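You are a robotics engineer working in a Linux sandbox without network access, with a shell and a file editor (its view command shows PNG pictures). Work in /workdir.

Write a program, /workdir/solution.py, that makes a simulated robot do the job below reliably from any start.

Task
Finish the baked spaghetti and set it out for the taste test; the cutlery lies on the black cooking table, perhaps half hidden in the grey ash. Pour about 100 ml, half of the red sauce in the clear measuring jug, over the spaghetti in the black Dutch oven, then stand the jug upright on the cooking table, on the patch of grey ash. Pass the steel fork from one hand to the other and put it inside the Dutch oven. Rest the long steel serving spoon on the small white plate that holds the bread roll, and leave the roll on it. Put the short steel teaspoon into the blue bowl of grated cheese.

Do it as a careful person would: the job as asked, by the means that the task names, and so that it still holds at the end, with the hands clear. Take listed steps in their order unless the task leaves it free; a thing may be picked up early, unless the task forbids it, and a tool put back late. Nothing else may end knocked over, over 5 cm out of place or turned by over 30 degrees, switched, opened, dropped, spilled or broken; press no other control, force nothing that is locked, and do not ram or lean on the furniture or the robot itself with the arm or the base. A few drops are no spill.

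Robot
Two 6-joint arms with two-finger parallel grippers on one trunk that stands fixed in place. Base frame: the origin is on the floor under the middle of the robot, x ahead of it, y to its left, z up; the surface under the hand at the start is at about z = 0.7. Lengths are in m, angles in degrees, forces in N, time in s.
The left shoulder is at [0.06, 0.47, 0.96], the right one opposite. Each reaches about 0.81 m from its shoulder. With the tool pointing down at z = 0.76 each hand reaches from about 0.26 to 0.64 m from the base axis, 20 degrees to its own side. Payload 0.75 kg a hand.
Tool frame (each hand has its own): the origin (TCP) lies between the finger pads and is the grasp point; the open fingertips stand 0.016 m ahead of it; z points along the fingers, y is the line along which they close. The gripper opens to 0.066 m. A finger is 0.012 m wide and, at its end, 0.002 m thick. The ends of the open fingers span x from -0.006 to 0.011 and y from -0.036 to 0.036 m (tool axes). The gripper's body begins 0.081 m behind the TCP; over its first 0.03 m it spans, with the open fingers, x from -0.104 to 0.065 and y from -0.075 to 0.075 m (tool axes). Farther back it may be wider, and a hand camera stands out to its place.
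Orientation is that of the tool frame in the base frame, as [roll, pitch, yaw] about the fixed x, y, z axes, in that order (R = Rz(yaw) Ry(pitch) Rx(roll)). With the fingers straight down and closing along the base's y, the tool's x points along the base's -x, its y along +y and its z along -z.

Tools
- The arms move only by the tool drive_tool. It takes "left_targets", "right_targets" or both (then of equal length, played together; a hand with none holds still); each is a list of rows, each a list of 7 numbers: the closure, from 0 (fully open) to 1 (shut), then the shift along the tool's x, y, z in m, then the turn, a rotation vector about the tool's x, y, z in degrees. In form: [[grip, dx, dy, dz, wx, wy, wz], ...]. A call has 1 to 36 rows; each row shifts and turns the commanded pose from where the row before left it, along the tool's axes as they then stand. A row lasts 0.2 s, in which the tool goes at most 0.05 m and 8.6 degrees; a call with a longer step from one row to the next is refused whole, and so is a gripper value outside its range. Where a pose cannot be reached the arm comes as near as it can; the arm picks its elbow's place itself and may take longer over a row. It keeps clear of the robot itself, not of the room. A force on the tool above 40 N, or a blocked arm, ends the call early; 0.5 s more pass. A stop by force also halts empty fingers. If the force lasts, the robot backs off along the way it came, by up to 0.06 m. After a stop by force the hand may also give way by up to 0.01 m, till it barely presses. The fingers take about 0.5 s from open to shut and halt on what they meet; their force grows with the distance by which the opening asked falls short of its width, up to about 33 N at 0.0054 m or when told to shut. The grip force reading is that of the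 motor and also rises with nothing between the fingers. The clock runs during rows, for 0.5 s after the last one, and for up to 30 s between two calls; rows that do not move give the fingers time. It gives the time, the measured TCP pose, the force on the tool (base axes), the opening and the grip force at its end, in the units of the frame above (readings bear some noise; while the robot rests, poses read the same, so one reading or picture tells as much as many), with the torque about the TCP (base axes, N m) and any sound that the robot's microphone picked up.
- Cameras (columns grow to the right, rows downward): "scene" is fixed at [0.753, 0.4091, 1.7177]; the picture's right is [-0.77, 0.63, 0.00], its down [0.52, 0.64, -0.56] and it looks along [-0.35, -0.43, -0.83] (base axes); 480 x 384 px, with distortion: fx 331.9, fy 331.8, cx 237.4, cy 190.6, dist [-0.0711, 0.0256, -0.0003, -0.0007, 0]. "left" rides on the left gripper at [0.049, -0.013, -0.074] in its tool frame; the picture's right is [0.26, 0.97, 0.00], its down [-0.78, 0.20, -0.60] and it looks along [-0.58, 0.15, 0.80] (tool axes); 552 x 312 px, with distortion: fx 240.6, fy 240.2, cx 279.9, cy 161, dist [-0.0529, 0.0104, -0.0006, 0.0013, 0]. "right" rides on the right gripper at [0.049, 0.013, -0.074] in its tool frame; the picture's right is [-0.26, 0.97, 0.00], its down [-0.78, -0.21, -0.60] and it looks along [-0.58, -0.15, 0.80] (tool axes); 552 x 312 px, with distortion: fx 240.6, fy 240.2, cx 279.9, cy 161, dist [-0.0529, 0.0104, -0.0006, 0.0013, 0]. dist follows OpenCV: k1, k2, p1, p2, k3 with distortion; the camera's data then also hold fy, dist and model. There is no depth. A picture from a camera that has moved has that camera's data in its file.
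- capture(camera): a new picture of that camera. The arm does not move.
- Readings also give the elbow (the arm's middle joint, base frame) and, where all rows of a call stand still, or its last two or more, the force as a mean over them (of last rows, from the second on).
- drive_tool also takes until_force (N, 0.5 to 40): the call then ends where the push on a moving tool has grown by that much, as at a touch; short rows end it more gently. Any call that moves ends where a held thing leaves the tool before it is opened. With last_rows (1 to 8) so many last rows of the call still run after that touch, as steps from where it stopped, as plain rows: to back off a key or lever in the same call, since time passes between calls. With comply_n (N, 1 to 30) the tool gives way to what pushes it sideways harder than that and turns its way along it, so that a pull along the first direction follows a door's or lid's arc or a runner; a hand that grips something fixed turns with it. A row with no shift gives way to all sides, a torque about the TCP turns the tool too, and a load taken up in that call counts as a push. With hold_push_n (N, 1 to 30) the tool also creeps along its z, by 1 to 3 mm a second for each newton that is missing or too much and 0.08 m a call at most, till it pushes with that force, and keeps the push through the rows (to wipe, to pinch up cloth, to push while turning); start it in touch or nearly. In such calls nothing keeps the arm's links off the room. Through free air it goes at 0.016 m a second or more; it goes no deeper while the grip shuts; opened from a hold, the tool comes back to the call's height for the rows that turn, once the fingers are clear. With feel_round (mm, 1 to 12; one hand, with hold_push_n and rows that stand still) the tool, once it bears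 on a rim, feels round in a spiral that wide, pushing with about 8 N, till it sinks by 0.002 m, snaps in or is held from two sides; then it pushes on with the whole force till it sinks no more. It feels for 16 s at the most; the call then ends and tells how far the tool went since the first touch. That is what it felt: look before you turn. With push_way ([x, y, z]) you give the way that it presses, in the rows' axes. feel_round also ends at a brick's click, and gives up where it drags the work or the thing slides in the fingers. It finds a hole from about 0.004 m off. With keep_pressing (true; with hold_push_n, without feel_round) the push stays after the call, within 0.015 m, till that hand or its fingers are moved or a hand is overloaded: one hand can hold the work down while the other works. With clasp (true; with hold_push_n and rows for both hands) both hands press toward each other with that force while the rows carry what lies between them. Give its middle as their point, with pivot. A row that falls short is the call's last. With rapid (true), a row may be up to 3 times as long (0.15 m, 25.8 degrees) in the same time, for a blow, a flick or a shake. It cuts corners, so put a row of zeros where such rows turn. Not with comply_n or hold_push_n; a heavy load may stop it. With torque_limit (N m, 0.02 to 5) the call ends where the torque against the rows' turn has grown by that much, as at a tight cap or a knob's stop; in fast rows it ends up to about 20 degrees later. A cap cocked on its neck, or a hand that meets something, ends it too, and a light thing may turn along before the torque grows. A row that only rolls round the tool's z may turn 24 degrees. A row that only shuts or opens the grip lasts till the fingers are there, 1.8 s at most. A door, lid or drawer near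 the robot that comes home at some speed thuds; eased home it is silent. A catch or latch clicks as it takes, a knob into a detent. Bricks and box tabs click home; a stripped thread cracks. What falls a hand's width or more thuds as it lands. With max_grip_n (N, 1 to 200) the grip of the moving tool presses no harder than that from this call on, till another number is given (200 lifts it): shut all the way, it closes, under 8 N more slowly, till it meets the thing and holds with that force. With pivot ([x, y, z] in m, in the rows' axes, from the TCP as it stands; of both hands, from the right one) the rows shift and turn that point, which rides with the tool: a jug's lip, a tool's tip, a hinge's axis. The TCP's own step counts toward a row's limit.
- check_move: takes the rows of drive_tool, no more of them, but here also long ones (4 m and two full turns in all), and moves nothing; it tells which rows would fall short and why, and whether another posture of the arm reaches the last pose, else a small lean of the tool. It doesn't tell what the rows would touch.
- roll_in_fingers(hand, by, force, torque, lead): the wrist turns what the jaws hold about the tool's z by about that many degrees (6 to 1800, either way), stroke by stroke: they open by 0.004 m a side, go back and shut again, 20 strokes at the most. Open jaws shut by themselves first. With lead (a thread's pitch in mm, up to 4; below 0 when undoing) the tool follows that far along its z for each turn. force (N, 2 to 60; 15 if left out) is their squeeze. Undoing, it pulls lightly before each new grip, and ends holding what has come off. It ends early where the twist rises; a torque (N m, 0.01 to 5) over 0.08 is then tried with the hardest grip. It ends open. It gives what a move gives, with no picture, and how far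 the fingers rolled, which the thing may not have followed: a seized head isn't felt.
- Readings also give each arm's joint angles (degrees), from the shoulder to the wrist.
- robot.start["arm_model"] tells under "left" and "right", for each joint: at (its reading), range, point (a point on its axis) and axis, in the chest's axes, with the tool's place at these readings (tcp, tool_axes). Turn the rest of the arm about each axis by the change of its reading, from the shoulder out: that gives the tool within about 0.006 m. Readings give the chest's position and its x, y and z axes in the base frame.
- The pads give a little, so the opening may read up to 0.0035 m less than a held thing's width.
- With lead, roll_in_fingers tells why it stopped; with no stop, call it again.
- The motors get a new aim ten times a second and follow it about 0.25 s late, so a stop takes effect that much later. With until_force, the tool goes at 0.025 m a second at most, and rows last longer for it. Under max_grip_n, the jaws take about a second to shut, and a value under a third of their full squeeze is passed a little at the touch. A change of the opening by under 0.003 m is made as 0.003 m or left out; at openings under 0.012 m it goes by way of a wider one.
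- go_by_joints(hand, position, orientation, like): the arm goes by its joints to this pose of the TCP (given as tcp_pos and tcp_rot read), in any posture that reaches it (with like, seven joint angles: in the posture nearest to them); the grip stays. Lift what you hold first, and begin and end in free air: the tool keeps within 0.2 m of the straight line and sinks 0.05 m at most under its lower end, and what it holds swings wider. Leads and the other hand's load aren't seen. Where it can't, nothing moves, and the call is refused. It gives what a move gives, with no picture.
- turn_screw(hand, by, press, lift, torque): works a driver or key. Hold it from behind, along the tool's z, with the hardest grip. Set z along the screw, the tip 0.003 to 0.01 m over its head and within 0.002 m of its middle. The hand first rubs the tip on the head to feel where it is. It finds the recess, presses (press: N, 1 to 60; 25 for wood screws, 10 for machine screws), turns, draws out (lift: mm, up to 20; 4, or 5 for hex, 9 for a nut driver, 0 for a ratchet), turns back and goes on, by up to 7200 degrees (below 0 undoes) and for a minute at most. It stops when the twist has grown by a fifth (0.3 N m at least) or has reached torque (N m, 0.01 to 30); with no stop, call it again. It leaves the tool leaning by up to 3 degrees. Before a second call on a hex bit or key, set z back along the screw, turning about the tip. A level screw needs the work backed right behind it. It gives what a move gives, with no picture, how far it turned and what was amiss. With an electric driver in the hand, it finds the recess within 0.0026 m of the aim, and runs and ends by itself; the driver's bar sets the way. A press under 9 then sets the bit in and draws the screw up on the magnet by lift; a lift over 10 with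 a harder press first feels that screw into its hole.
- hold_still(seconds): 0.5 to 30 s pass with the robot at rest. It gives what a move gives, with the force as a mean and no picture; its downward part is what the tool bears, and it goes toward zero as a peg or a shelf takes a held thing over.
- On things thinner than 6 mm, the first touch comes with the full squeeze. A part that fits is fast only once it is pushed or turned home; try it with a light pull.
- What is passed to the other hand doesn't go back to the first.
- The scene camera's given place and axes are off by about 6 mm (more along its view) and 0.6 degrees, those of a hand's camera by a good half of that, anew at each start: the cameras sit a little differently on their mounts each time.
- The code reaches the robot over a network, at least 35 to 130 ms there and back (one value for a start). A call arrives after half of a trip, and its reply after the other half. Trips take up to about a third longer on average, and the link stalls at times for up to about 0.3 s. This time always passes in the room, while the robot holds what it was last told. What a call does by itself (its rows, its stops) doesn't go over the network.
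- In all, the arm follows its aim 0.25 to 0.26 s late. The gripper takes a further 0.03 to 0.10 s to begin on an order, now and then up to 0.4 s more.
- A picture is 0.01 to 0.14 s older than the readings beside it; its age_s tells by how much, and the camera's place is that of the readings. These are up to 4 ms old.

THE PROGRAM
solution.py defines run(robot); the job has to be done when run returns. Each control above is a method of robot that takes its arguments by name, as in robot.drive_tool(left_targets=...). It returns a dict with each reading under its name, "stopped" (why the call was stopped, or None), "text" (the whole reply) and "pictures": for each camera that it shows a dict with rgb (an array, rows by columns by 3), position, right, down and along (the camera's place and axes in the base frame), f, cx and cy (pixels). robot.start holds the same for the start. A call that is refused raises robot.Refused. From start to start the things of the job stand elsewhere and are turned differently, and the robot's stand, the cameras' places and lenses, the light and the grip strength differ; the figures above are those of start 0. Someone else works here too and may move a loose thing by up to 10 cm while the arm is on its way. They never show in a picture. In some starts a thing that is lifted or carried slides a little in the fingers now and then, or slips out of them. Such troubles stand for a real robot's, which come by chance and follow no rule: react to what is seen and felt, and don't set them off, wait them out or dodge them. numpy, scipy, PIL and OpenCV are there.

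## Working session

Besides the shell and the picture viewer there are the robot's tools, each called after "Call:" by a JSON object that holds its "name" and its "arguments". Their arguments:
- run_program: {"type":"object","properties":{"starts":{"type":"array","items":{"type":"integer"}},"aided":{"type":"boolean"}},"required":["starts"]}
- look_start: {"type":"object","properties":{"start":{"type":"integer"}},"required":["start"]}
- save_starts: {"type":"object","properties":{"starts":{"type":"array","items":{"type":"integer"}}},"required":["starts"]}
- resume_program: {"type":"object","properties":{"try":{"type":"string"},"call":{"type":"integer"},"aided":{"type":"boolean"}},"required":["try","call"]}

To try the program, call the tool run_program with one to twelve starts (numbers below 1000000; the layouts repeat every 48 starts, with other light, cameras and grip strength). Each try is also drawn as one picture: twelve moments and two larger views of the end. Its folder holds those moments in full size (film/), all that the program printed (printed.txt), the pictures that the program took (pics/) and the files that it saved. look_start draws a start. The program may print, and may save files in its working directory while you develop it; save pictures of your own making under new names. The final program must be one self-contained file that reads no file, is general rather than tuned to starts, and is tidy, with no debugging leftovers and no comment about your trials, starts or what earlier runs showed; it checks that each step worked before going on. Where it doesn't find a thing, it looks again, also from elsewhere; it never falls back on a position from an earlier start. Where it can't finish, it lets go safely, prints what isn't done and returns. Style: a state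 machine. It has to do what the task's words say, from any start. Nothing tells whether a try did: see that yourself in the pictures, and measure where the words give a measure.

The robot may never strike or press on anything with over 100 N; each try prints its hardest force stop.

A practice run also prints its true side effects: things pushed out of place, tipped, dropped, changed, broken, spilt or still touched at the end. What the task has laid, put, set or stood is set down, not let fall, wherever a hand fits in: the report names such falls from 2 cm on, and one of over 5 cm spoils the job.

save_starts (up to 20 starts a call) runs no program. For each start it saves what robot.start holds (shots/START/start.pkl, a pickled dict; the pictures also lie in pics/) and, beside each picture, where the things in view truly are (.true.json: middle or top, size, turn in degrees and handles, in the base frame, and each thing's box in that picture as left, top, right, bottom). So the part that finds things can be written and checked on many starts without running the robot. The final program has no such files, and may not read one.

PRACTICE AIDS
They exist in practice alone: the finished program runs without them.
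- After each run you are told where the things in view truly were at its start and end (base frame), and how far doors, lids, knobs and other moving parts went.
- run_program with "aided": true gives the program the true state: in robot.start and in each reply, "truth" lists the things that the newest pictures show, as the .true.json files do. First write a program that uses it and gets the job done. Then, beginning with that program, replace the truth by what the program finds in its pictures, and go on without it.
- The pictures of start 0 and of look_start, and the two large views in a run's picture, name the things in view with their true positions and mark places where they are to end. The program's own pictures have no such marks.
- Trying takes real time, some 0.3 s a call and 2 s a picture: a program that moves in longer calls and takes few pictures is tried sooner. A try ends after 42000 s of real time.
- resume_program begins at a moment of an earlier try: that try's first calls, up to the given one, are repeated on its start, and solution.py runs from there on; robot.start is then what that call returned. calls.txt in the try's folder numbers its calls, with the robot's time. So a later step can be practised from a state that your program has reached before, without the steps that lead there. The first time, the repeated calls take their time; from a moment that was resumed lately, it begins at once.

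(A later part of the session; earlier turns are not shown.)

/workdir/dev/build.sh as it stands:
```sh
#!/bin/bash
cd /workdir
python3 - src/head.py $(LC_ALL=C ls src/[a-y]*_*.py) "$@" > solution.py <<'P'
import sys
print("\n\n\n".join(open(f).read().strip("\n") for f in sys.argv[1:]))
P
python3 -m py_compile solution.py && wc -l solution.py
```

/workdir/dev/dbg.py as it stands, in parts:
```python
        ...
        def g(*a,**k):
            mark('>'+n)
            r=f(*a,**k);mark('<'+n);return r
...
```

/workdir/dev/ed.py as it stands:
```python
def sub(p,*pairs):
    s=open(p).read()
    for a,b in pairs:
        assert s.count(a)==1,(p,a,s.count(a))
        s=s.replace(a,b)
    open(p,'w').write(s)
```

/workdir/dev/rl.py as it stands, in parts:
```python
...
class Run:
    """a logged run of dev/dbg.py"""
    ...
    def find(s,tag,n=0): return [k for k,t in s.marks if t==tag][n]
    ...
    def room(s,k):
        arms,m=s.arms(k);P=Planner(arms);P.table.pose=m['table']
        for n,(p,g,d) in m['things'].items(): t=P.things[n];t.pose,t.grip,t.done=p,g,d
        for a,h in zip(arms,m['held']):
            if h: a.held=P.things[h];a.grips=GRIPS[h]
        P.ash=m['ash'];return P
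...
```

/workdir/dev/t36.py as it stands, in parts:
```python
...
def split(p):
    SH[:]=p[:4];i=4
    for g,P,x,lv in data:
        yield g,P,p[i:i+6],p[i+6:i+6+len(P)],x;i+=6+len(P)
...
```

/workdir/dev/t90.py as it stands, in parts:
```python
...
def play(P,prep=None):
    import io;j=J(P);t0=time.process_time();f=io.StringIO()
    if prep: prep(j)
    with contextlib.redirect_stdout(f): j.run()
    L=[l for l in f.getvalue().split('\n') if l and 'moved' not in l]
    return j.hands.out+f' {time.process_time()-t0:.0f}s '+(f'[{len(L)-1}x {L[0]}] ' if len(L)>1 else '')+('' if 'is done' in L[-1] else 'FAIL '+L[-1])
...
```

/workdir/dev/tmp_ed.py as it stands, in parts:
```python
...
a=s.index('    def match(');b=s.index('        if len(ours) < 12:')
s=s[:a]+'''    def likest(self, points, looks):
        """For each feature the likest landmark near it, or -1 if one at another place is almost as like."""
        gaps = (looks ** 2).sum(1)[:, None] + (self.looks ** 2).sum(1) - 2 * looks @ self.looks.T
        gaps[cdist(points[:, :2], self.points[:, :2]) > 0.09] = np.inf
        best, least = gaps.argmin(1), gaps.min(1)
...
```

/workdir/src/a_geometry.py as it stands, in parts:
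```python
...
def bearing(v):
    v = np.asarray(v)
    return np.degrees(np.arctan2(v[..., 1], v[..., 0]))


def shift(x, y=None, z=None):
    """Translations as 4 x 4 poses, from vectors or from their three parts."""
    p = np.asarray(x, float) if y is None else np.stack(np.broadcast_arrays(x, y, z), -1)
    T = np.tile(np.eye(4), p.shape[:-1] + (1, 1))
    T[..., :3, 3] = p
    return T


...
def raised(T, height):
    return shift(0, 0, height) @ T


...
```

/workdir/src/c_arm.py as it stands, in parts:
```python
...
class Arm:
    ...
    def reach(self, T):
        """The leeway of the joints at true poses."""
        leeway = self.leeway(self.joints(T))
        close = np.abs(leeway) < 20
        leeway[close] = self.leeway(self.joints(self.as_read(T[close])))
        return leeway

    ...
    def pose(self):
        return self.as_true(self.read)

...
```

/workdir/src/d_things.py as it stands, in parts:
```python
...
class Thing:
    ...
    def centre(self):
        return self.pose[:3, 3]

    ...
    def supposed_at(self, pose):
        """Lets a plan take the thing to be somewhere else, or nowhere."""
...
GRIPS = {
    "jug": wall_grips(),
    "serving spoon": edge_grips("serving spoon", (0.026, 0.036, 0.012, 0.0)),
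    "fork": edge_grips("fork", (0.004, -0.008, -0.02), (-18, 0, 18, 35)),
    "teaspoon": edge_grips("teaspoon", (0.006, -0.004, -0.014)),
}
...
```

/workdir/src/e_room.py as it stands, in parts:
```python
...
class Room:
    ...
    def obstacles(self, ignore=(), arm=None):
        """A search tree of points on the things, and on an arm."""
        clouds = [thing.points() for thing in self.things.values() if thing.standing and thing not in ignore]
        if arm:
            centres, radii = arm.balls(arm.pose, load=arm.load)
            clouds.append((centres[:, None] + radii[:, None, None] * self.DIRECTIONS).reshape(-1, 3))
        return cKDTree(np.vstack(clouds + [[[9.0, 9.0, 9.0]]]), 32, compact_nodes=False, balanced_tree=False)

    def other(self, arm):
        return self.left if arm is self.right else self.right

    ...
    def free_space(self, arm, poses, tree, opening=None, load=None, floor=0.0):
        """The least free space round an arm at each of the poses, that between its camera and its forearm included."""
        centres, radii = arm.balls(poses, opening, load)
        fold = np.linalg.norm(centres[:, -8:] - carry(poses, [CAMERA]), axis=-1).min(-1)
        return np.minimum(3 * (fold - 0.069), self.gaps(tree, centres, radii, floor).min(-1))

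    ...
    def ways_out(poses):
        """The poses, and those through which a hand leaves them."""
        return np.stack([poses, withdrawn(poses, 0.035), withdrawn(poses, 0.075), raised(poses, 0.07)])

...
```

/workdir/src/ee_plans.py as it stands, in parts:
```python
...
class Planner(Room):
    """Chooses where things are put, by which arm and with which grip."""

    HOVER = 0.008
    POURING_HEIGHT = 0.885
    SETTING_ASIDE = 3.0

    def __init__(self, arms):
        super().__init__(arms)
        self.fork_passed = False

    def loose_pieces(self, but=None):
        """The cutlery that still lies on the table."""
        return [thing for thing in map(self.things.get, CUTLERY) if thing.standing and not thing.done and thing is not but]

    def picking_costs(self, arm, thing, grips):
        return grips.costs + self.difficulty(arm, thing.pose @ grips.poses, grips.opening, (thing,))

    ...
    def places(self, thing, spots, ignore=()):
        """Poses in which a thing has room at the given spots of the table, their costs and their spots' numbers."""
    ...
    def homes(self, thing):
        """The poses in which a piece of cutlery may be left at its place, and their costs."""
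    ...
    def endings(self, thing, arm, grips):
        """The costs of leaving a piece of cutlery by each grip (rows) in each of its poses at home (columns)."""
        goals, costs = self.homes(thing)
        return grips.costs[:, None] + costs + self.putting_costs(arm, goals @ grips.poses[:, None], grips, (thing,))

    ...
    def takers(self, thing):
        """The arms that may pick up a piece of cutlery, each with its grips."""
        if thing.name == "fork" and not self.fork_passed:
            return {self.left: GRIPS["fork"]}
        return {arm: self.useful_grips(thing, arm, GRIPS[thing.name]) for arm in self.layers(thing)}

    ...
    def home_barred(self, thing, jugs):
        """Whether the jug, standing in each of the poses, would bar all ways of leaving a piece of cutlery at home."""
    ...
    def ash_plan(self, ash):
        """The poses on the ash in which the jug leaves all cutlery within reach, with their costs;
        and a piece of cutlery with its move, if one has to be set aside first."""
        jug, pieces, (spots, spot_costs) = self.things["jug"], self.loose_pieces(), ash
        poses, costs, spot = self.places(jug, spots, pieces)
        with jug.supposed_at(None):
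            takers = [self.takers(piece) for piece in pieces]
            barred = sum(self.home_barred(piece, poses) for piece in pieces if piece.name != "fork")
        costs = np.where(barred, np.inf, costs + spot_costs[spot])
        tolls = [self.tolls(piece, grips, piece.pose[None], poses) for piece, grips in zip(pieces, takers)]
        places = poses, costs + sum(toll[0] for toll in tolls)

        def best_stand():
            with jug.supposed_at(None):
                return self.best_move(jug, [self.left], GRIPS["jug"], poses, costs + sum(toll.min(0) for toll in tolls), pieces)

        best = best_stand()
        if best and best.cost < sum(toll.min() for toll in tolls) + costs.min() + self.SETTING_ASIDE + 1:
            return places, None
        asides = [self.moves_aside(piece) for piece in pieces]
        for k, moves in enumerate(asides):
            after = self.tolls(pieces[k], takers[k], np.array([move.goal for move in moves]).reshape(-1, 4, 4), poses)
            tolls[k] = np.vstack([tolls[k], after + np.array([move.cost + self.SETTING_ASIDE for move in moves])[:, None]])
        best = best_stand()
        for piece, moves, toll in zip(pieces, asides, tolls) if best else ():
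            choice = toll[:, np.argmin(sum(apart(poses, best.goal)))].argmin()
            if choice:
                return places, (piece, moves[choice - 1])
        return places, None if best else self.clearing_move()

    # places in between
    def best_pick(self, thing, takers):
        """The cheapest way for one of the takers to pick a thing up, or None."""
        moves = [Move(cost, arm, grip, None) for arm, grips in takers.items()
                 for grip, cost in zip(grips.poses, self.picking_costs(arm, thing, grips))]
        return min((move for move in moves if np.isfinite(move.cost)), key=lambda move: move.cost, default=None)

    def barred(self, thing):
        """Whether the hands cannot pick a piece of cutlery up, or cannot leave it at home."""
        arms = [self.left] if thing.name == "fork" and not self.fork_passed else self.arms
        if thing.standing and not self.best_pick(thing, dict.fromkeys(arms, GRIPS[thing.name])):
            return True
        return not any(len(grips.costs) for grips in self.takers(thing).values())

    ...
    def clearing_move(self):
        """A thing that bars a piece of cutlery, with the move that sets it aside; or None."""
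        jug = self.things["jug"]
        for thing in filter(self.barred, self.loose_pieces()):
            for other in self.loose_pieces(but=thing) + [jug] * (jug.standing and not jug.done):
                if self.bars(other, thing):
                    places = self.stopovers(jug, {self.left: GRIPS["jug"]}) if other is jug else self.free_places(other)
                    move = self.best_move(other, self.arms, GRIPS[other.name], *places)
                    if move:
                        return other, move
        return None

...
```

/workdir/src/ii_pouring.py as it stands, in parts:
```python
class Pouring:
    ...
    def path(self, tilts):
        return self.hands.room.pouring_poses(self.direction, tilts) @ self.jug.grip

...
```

```bash
cd /workdir/dev && cat > t105.py <<'P'
from rl import *
R=Run('036_start223')
for n in (0,1,5):
    k=R.find('>make_room',n);P=R.room(k);jug=P.things['jug']
    print({n[:4]:(np.round(t.centre[:2]*1e3).tolist(),round(bearing(t.pose[:3,0]))) for n,t in P.things.items()} if n==0 else jug.centre*1e3)
    for t in P.loose_pieces():
        with jug.supposed_at(None): w=(P.barred(t),{a.name:len(g.costs) for a,g in P.takers(t).items()})
        print(' ',t.name,'barred',P.barred(t),'pick',bool(P.best_pick(t,dict.fromkeys(P.arms,GRIPS[t.name]))),{a.name:len(g.costs) for a,g in P.takers(t).items()},'without jug',w)
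    poses,costs,spot=P.places(jug,P.ash[0],P.loose_pieces())
    with jug.supposed_at(None): print('  places',len(poses),np.isfinite(costs).sum(),{t.name:int(P.home_barred(t,poses).sum()) for t in P.loose_pieces() if t.name!='fork'})
P
export OMP_NUM_THREADS=1 OPENBLAS_NUM_THREADS=1; python3 t105.py
```

```text
{'oven': ([509.0, -371.0], 0), 'plat': ([580.0, -4.0], 0), 'roll': ([576.0, -5.0], 0), 'bowl': ([648.0, 264.0], 0), 'jug': ([376.0, -14.0], 8), 'serv': ([461.0, 105.0], 0), 'fork': ([428.0, 345.0], 171), 'teas': ([375.0, 233.0], 130)}
  fork barred False pick True {'left': 24} without jug (False, {'left': 24})
  serving spoon barred True pick True {'left': 0, 'right': 0} without jug (False, {'left': 0, 'right': 2})
  teaspoon barred False pick True {'left': 3, 'right': 0} without jug (False, {'left': 3, 'right': 0})
  places 1652 1652 {'serving spoon': 230, 'teaspoon': 308}
[377.  -6. 700.]
  fork barred False pick True {'left': 24} without jug (False, {'left': 24})
  serving spoon barred True pick True {'left': 0, 'right': 0} without jug (False, {'left': 0, 'right': 2})
  teaspoon barred False pick True {'left': 3, 'right': 0} without jug (False, {'left': 3, 'right': 0})
  places 1652 1652 {'serving spoon': 230, 'teaspoon': 308}
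[377.  -6. 700.]
  fork barred False pick True {'left': 24} without jug (False, {'left': 24})
  serving spoon barred True pick True {'left': 0, 'right': 0} without jug (False, {'left': 0, 'right': 1})
  teaspoon barred False pick True {'left': 3, 'right': 0} without jug (False, {'left': 3, 'right': 0})
  places 1652 1652 {'serving spoon': 268, 'teaspoon': 308}
```

```bash
cd /workdir && sed -n 184,213p src/d_things.py; sed -n 232,270p src/d_things.py; cd dev; cat > t106.py <<'P'
from rl import *
R=Run('036_start223');k=R.find('>make_room',0)
for m in (.006,.003,.0015):
    P=R.room(k);jug=P.things['jug'];sp=P.things['serving spoon'];P.margin=m;G=GRIPS[sp.name]
    with jug.supposed_at(None):
        goals,c=P.homes(sp)
        for a in P.arms:
            ps=raised(goals@G.poses[:,None],P.HOVER);lw=a.reach(P.ways_out(ps)).min(0);e=P.endings(sp,a,G)
            gap=P.free_space(a,ps.reshape(-1,4,4),P.obstacles((sp,)),G.release).reshape(lw.shape)
            i=np.argsort(-lw.ravel())[:6]
            print(m,a.name,len(goals),'finite',np.isfinite(e).sum(),'pick',np.isfinite(P.picking_costs(a,sp,G)).sum(),[(int(j//len(goals)),round(bearing(goals[j%len(goals)][:3,0])),round(lw.ravel()[j]),round(gap.ravel()[j]*1e3)) for j in i])
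    (poses,costs),aside=P.ash_plan(P.ash);print('  plan',np.isfinite(costs).sum(),aside and (aside[0].name,aside[1].arm.name,aside[1].goal[:2,3]*1e3,round(bearing(aside[1].goal[:3,0]))))
print(P.left.shoulder*1e3,P.right.shoulder*1e3)
P
export OMP_NUM_THREADS=1 OPENBLAS_NUM_THREADS=1; python3 t106.py
```

```text
class Grips:
    """Ways to take a thing: poses of the tool in its frame, their costs, the fingers' opening on the way in
    and on the way out, and the least and the greatest opening while they hold it."""

    def __init__(self, poses, costs, opening, release, widths):
        self.poses, self.costs = poses, costs + np.zeros(len(poses))
        self.opening, self.release, self.widths = opening, release, widths

    def priced(self, costs):
        """Those of the grips that have a finite cost."""
        return Grips(self.poses[np.isfinite(costs)], costs[np.isfinite(costs)], self.opening, self.release, self.widths)


def edge_grips(name, places, leans=(-35, -18, 0, 18, 35)):
    """From above on the edges of a handle, leaning along it, the fingertips clear of the table.
    The first of the places is the best; farther from its point of balance a piece may swing in the fingers."""
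    x, lean, flip = combinations(places, leans, (0, 180))
    spots, angle = SHAPES[name].at(x), np.radians(np.abs(lean))
    depth = np.minimum((spots[:, 2] - 0.002 - 0.005 * np.sin(angle)) / np.cos(angle), 0.009)
    poses = shift(spots) @ turn("y", 180 + lean) @ turn("z", flip) @ shift(-PAD, 0, depth - TIP)
    return Grips(poses, np.abs(x - places[0]) / 0.02 + (lean / 35) ** 2 + (0.009 - depth) / 0.004, 0.028, 0.018, (EMPTY_OPENING, 0.016))


def back_grips():
    """From the back on the edges of the fork's handle, to take it from the other hand."""
    x, lean, flip = combinations((-0.042, -0.052, -0.062), (-25, -6, 15), (0, 180))
    poses = shift(SHAPES["fork"].at(x)) @ turn("y", lean) @ turn("z", flip) @ shift(-PAD, 0, 0.012 - TIP)
    return Grips(poses, np.abs(x + 0.042) / 0.02 + ((lean + 6) / 25) ** 2, 0.044, 0.022, (0.003, 0.016))



def fork_in_oven():
    """Across the middle of the food: on its face, as the second hand holds it, or else on its back."""
    yaw, along = combinations(np.arange(0, 360, 20), (0.0, 0.012))
    places = turn("z", yaw) @ shift(along, 0, 0.098)
    return np.concatenate([places @ turn("y", 4) @ FORK_ON_ITS_FACE, places[along == 0]])


def spoon_on_plate():
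    """On a chord of the plate, its narrow neck beside the roll; from there it is slid farther in."""
    yaw, side = combinations(np.arange(0, 360, 15), (-1, 1))
    return turn("z", yaw) @ shift(-0.020, side * 0.057, 0.014) @ turn("y", -3)


def teaspoon_in_bowl():
    """Head down on the cheese, its handle over the rim."""
    yaw, pitch = combinations(np.arange(0, 360, 15), (24, 30))
    return turn("z", yaw) @ shift(0.006, 0, 0.031) @ turn("y", pitch) @ shift(-0.047, 0, 0)


# What each piece of cutlery goes to, and its possible poses in that thing's frame.
HOMES = {"fork": ("oven", fork_in_oven()), "serving spoon": ("plate", spoon_on_plate()), "teaspoon": ("bowl", teaspoon_in_bowl())}
0.006 left 22 finite 0 pick 24 [(31, -60, 7, 6), (30, -60, 7, 5), (31, -75, 6, 6), (30, -75, 6, 6), (21, -60, 5, 3), (21, -75, 4, 3)]
0.006 right 22 finite 2 pick 0 [(31, 75, 7, 5), (30, 75, 7, 5), (31, 60, 7, 6), (30, 60, 7, 6), (21, 60, 6, 4), (20, 60, 6, 4)]
  plan 0 ('jug', 'left', array([377.,  -6.]), 0)
0.003 left 25 finite 22 pick 24 [(31, -60, 7, 6), (30, -60, 7, 5), (31, -75, 6, 6), (30, -75, 6, 6), (21, -60, 5, 3), (21, -75, 4, 3)]
0.003 right 25 finite 23 pick 0 [(31, 75, 7, 5), (30, 75, 7, 5), (31, 60, 7, 6), (30, 60, 7, 6), (21, 60, 6, 4), (20, 60, 6, 4)]
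  plan 0 ('teaspoon', 'left', array([373., 240.]), 75)
0.0015 left 26 finite 23 pick 24 [(31, -60, 7, 6), (30, -60, 7, 5), (31, -75, 6, 6), (30, -75, 6, 6), (21, -60, 5, 3), (21, -75, 4, 3)]
0.0015 right 26 finite 26 pick 0 [(31, 75, 7, 5), (30, 75, 7, 5), (31, 60, 7, 6), (30, 60, 7, 6), (21, 60, 6, 4), (20, 60, 6, 4)]
  plan 0 ('teaspoon', 'left', array([373., 240.]), 75)
[ 60.  470.1 960. ] [  60.  -469.9  960. ]
```

```bash
cd /workdir && python3 - <<'P'
import sys;sys.path.insert(0,'dev')
from ed import sub
sub('src/ee_plans.py',
('''    SETTING_ASIDE = 3.0
''','''    SETTING_ASIDE = 3.0
    LEAST_MARGIN = 0.002
'''),
('''        and a piece of cutlery with its move, if one has to be set aside first."""''',
 '''        and a thing with its move, if one has to be set aside first. If there is no plan, it makes do with less room."""'''),
('''        return places, None if best else self.clearing_move()
''','''        aside = None if best else self.clearing_move()
        if best or aside or self.margin < self.LEAST_MARGIN:
            return places, aside
        self.margin /= 2
        return self.ash_plan(ash)
'''),
('''        """A thing that bars a piece of cutlery, with the move that sets it aside; or None."""''',
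 '''        """A thing that bars a piece of cutlery, with a move after which it no longer does; or None."""'''),
('''                    if move:
                        return other, move
''','''                    with other.supposed_at(move and move.goal):
                        if move and not self.barred(thing):
                            return other, move
'''))
P
cat dev/t90.py; cd dev; export OMP_NUM_THREADS=1 OPENBLAS_NUM_THREADS=1; time python3 t106.py | grep plan
```

```text
# the real Job with teleporting hands; MOVE=name-prefix displaces a thing when a hand first goes for it
from t30 import *
import t30
class Fake(Hands):
    def __init__(s,P):
        s.room=P;s.things=P.things;s.left,s.right=s.arms=P.arms;s.ash=P.ash;s.sauce=200;s.out='';s.robot=type('R',(),{'Refused':KeyError});s.moved=False;s.real={}
    def survey(s): pass
    def seek(s,things):
        for t in things: t.pose=s.real[t.name];t.last_seen=None
    def park(s,arm): pass
    def check_holds(s): pass
    def back_off(s,arm): pass
    def verify(s,t): t.checked=True
    def displace(s,t):
        s.moved=True;P=s.room;m=P.margin;P.margin=-0.002
        a=rng.uniform(0,360,400);d=rng.uniform(.04,.10,400)
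        poses=shift(heading(a)*d[:,None])@t.pose@turn('z',rng.uniform(-30,30,400))
        pts=carry(poses,t.shape.rough);ok=(P.inset(pts).min(-1)>0)&(pts[...,0].max(-1)<P.wall)&(P.gaps(P.obstacles((t,)),pts+.002*UP,0.).min(-1)>.008)
        for o in P.things.values():
            if o.standing and o.shape.radius and o is not t: ok&=np.linalg.norm((pts-o.centre)[...,:2],axis=-1).min(-1)>o.shape.radius
        P.margin=m
        if ok.any(): s.real[t.name]=poses[ok][0];s.out+=f' *{t.name[:3]}';raise Setback('moved',t)
    def take(s,t,move,grips):
        if WHAT and t.name.startswith(WHAT) and not s.moved and (s.things['jug'].done or t.name=='jug'): s.displace(t)
        move.arm.held,move.arm.grips,t.grip=t,grips,move.grip;move.arm.opening=.0475 if grips.opening>.06 else .004;s.out+=f' {t.name[:3]}{move.arm.name[0].upper()}{move.cost:.0f}'
    def put(s,move,holder=None):
        t=move.arm.held
        if WHAT and holder and holder.name.startswith(WHAT) and not s.moved: s.displace(holder)
        t.pose=move.goal;t.grip=move.arm.held=None;s.out+='!' if holder else '.'
    def pass_fork(s):
        m=s.room.handover()
        if m is None: raise Setback('no handover')
        f=s.left.held;s.left.held=None;s.right.held=f;s.right.grips=PASSING_GRIPS;f.grip=m.grip;f.pose=m.goal;s.room.fork_passed=True;s.out+='>'
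class J(Job):
    def __init__(s,P):
        s.hands=Fake(P);s.room,s.things,(s.left,s.right)=P,P.things,P.arms;s.jug,s.fork=s.things['jug'],s.things['fork'];s.ash_places=s.sauce_to_keep=s.setback=None;s.poured=False
        for a in P.arms: a.take_command=lambda:None
        for t in P.things.values():
            if t.pose is None: t.absences=2;t.checked=True
    def pour(s): s.poured=True;s.hands.out+='~';return s.next_step()
WHAT=os.environ.get('WHAT')
def play(P,prep=None):
    import io;j=J(P);t0=time.process_time();f=io.StringIO()
    if prep: prep(j)
    with contextlib.redirect_stdout(f): j.run()
    L=[l for l in f.getvalue().split('\n') if l and 'moved' not in l]
    return j.hands.out+f' {time.process_time()-t0:.0f}s '+(f'[{len(L)-1}x {L[0]}] ' if len(L)>1 else '')+('' if 'is done' in L[-1] else 'FAIL '+L[-1])
if __name__=='__main__':
    for n in sys.argv[1:]:
        if n.isdigit(): print(n,play(world(int(n))[0]),flush=True)
        else:
            from rl import Run
            R=Run(n);k=R.find('<seek',-1);P=R.room(k);P.fork_passed=True
            def prep(j):
                j.poured=True;j.ash_places=0
                for t in P.things.values(): t.checked=t.done
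            print(n,play(P,prep),flush=True)
  plan 0 ('teaspoon', 'left', array([373., 240.]), 75)
  plan 0 ('teaspoon', 'left', array([373., 240.]), 75)
  plan 0 ('teaspoon', 'left', array([373., 240.]), 75)
real	0m33.341s
user	0m33.087s
sys	0m0.208s
```

```bash
cd /workdir/dev && sed -n 1,32p t30.py | cut -c1-220; cat > t107.py <<'P'
# the planner from the rooms as real surveys found them, with further noise
from t90 import *
from rl import Run
import t90
for n in sys.argv[1:]:
    n=os.path.basename(os.path.dirname(n));R=Run(n)
    try: k=R.find('>make_room',0)
    except IndexError: continue
    P=R.room(k);del R;g=np.random.default_rng(int(n.split('start')[1]));s=float(os.environ.get('NOISE',0))
    for t in P.things.values():
        if t.pose is not None: t.pose=shift(*g.normal(0,s,2),0)@t.pose
    print(n,play(P),flush=True)
P
export OMP_NUM_THREADS=1 OPENBLAS_NUM_THREADS=1; python3 t107.py ../runs/036_start223/log.pkl; (NOISE=0.003 timeout 500 python3 t90.py $(seq 0 2 46) > /tmp/a.txt 2>&1 & NOISE=0.003 timeout 500 python3 t90.py $(seq 1 2 47) > /tmp/b.txt 2>&1; wait); cat /tmp/a.txt /tmp/b.txt | wc -l; grep -h "FAIL\|\[\|Error" /tmp/a.txt /tmp/b.txt | cut -c1-330
```

```text
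from lib import *
import json
def world(n):
    st=pickle.load(open(f'shots/{n}/start.pkl','rb'));T={}
    for f in sorted(glob.glob(f'shots/{n}/pics/*.true.json')):
        j=json.load(open(f));j=j if isinstance(j,list) else next(v for v in j.values() if isinstance(v,list))
        for t in j: T.setdefault(t['name'],t)
    rb=FakeRobot(st);arms=[Arm(rb,k) for k in('left','right')]
    for a in arms: a.read=shift(.28,a.shoulder[1],1.12)@turn('y',180)
    P=Planner(arms)
    if 'cooking table coal spot' in T: sp=np.array(T['cooking table coal spot']['top'])
    else: sp=np.array(T['bread plate']['centre'])+[-.08,.18,0]
    P.table.pose=lying(sp[0]-.2,sp[1]+.23,0)
    NM={'oven':'dutch oven','plate':'bread plate','roll':'bread plate','bowl':'parmesan bowl'}
    for k in P.things:
        t=T.get(NM.get(k,k))
        if k=='jug':
            j=T['measuring jug'];c=np.array(j['centre']);h=unit((np.array(j['handles'][0])-c)*[1,1,0]);ax=c-.015*h;P.things[k].pose=lying(ax[0],ax[1],bearing(h))
        elif t: P.things[k].pose=lying(t['centre'][0],t['centre'][1],t['yaw'] if k in CUTLERY else 0)
        elif k=='plate' or k=='roll': P.things[k].pose=lying(sp[0]+.08,sp[1]-.18,0)
        else: print(n,'no',k);P.things[k].done=True
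    for t in [P.table,*P.things.values()]:
        if t.pose is not None and NOISE: t.pose=shift(*rng.normal(0,NOISE,2),0)@t.pose@turn('z',rng.normal(0,NOISE*300*(t.name!='table')))
    if os.environ.get('MOVE'):
        t=P.things[list(CUTLERY)[rng.integers(3)]];poses,_,_=P.places(t,level_grid(t.centre[:2]-.08,t.centre[:2]+.08,.02,.7).reshape(-1,3));poses=poses[apart(poses,t.pose)[1]<50]
        if len(poses): t.pose=poses[rng.integers(len(poses))]
    g=level_grid(sp[:2]-.15,sp[:2]+.15,.015,.7).reshape(-1,3);d=np.linalg.norm(g[:,:2]-sp[:2]-[-.01,.02],axis=1);cov=np.clip(.5+(.105-d)/.09,0,1)
    g,cov=g[cov>.5],cov[cov>.5];P.ash=(g,(1-cov)/.035+(np.linalg.norm(g-cov@g/cov.sum(),axis=1)/.04)**2);P.spot=sp;return P,g,cov
def plan(n):
    t0=time.time();P,spots,cov=world(n);L,R=P.arms;J=P.things['jug'];s=f'{n:2d}'
    def stop(th,takers,tag):
        nonlocal s
16
    if n.isdigit(): print(n,play(world(int(n))[0]),flush=True)
FileNotFoundError: [Errno 2] No such file or directory: 'shots/0/start.pkl'
    if n.isdigit(): print(n,play(world(int(n))[0]),flush=True)
FileNotFoundError: [Errno 2] No such file or directory: 'shots/1/start.pkl'Traceback (most recent call last):
  File "/workdir/dev/t107.py", line 12, in <module>
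    print(n,play(P),flush=True)
            ~~~~^^^
  File "/workdir/dev/t90.py", line 45, in play
    with contextlib.redirect_stdout(f): j.run()
                                        ~~~~~^^
  File "/workdir/src/j_job.py", line 45, in run
    state = getattr(self, state.value)()
  File "/workdir/src/j_job.py", line 108, in take_jug
    self.hands.find_anew(self.jug)
    ~~~~~~~~~~~~~~~~~~~~^^^^^^^^^^
  File "/workdir/src/g_watch.py", line 117, in find_anew
    self.look_round(thing.centre[:2], thing)
    ~~~~~~~~~~~~~~~^^^^^^^^^^^^^^^^^^^^^^^^^
  File "/workdir/src/g_watch.py", line 82, in look_round
    self.look_over(spot - 0.14, spot + 0.15, TABLE_Z + thing.shape.height / 2, 3)
    ~~~~~~~~~~~~~~^^^^^^^^^^^^^^^^^^^^^^^^^^^^^^^^^^^^^^^^^^^^^^^^^^^^^^^^^^^^^^^
  File "/workdir/src/g_watch.py", line 78, in look_over
    self.views.append(self.look(arm, points, 0.36 if k < 3 else 0.3, [*self.views, *earlier]))
                      ~~~~~~~~~^^^^^^^^^^^^^^^^^^^^^^^^^^^^^^^^^^^^^^^^^^^^^^^^^^^^^^^^^^^^^^
  File "/workdir/src/g_watch.py", line 58, in look
    self.go(arm, *poses[:12])
    ~~~~~~~^^^^^^^^^^^^^^^^^^
  File "/workdir/src/g_watch.py", line 29, in go
    arm.follow(path, 0.7 if arm.held else 1.0)
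    ~~~~~~~~~~^^^^^^^^^^^^^^^^^^^^^^^^^^^^^^^^
  File "/workdir/src/c_arm.py", line 254, in follow
    self.send(np.array(commands[1:]))
    ~~~~~~~~~^^^^^^^^^^^^^^^^^^^^^^^^
  File "/workdir/src/c_arm.py", line 216, in send
    reply = self.robot.drive_tool(**{self.name + "_targets": rows.tolist()})
            ^^^^^^^^^^^^^^^^^^^^^
AttributeError: 'FakeRobot' object has no attribute 'drive_tool'
```

```bash
cd /workdir && sed -i 's/    def survey(s): pass/    def survey(s): pass\n    def find_anew(s,t): t.pose=t.pose@shift(*rng.normal(0,.002,2),0)@turn("z",rng.normal(0,3.5))/' dev/t90.py && export OMP_NUM_THREADS=1 OPENBLAS_NUM_THREADS=1; python3 dev/t107.py runs/036_start223/log.pkl 2>&1 | tail -2; (NOISE=0.003 timeout 500 python3 dev/t90.py $(seq 0 2 46) > /tmp/a.txt 2>&1 & NOISE=0.003 timeout 500 python3 dev/t90.py $(seq 1 2 47) > /tmp/b.txt 2>&1; wait); cat /tmp/a.txt /tmp/b.txt | grep -vc " no "; grep -h "FAIL\|\[\|Error" /tmp/a.txt /tmp/b.txt | cut -c1-330
```

```text
036_start223  teaL0. jugL2. jugR2~. jugL11. forL1>! serL7! teaL5! 18s 
47
1  serL1. teaL1. jugR3~. jugL14. forL1>! serL14. serR6! teaL3! 23s [1x LAY_CUTLERY: there is no way to move the serving spoon] 
```

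```bash
cd /workdir && export OMP_NUM_THREADS=1 OPENBLAS_NUM_THREADS=1; (NOISE=0.002 timeout 560 python3 dev/t107.py runs/036_*/log.pkl runs/033_*/log.pkl runs/029_*/log.pkl > /tmp/a.txt 2>&1 & NOISE=0.002 timeout 560 python3 dev/t107.py runs/031_*/log.pkl runs/028_*/log.pkl runs/030_*/log.pkl > /tmp/b.txt 2>&1; wait); cat /tmp/a.txt /tmp/b.txt | wc -l; grep -h "FAIL\|\[\|Error" /tmp/a.txt /tmp/b.txt | cut -c1-330; awk 'NF>11' /tmp/a.txt /tmp/b.txt | cut -c1-200
```

```text
62
```

```bash
cd /workdir && dev/build.sh && cp solution.py dev/final_037.py && rm -rf src_old13 && cp -r src src_old13 && diff dev/final_034.py solution.py | grep -c '^[<>]'; grep -n "print(\|open(\|truth\|pickle" solution.py; awk 'length>135' solution.py | wc -l; sed -n 1,32p solution.py
```

```text
2451 solution.py
43
1883:        print(f"The {thing.name} was not found on the table.")
2292:                print(f"{state.name}: {setback}")
2296:        print("Not done: " + ", ".join(undone) if undone else "The job is done.")
5
"""Finishes the baked spaghetti and sets it out for the taste test.

The robot pours half of the sauce into the Dutch oven, stands the jug on the ash, passes the fork from
its left hand to its right and lays it in the oven, rests the serving spoon on the bread plate and puts
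the teaspoon into the cheese. `Job`, at the end of this file, is the state machine that runs these steps.

Things are found by fitting their outlines to the pictures of the hands' cameras. Poses are 4 x 4
matrices in the base frame; lengths are in metres, angles in degrees and volumes in millilitres.
"""

import contextlib
import copy
import enum
from collections import Counter, namedtuple

import cv2
import numpy as np
from scipy import linalg, ndimage, optimize
from scipy.spatial import cKDTree
from scipy.spatial.distance import cdist
from scipy.spatial.transform import Rotation


# ------------------------------------------------------------------ geometry

UP = np.array([0.0, 0.0, 1.0])
TABLE_Z, TABLE_DEPTH, ASH_TOP = 0.70, 0.39, 0.008


def unit(v):
    v = np.asarray(v, float)
    return v / np.maximum(np.linalg.norm(v, axis=-1, keepdims=True), 1e-12)
```

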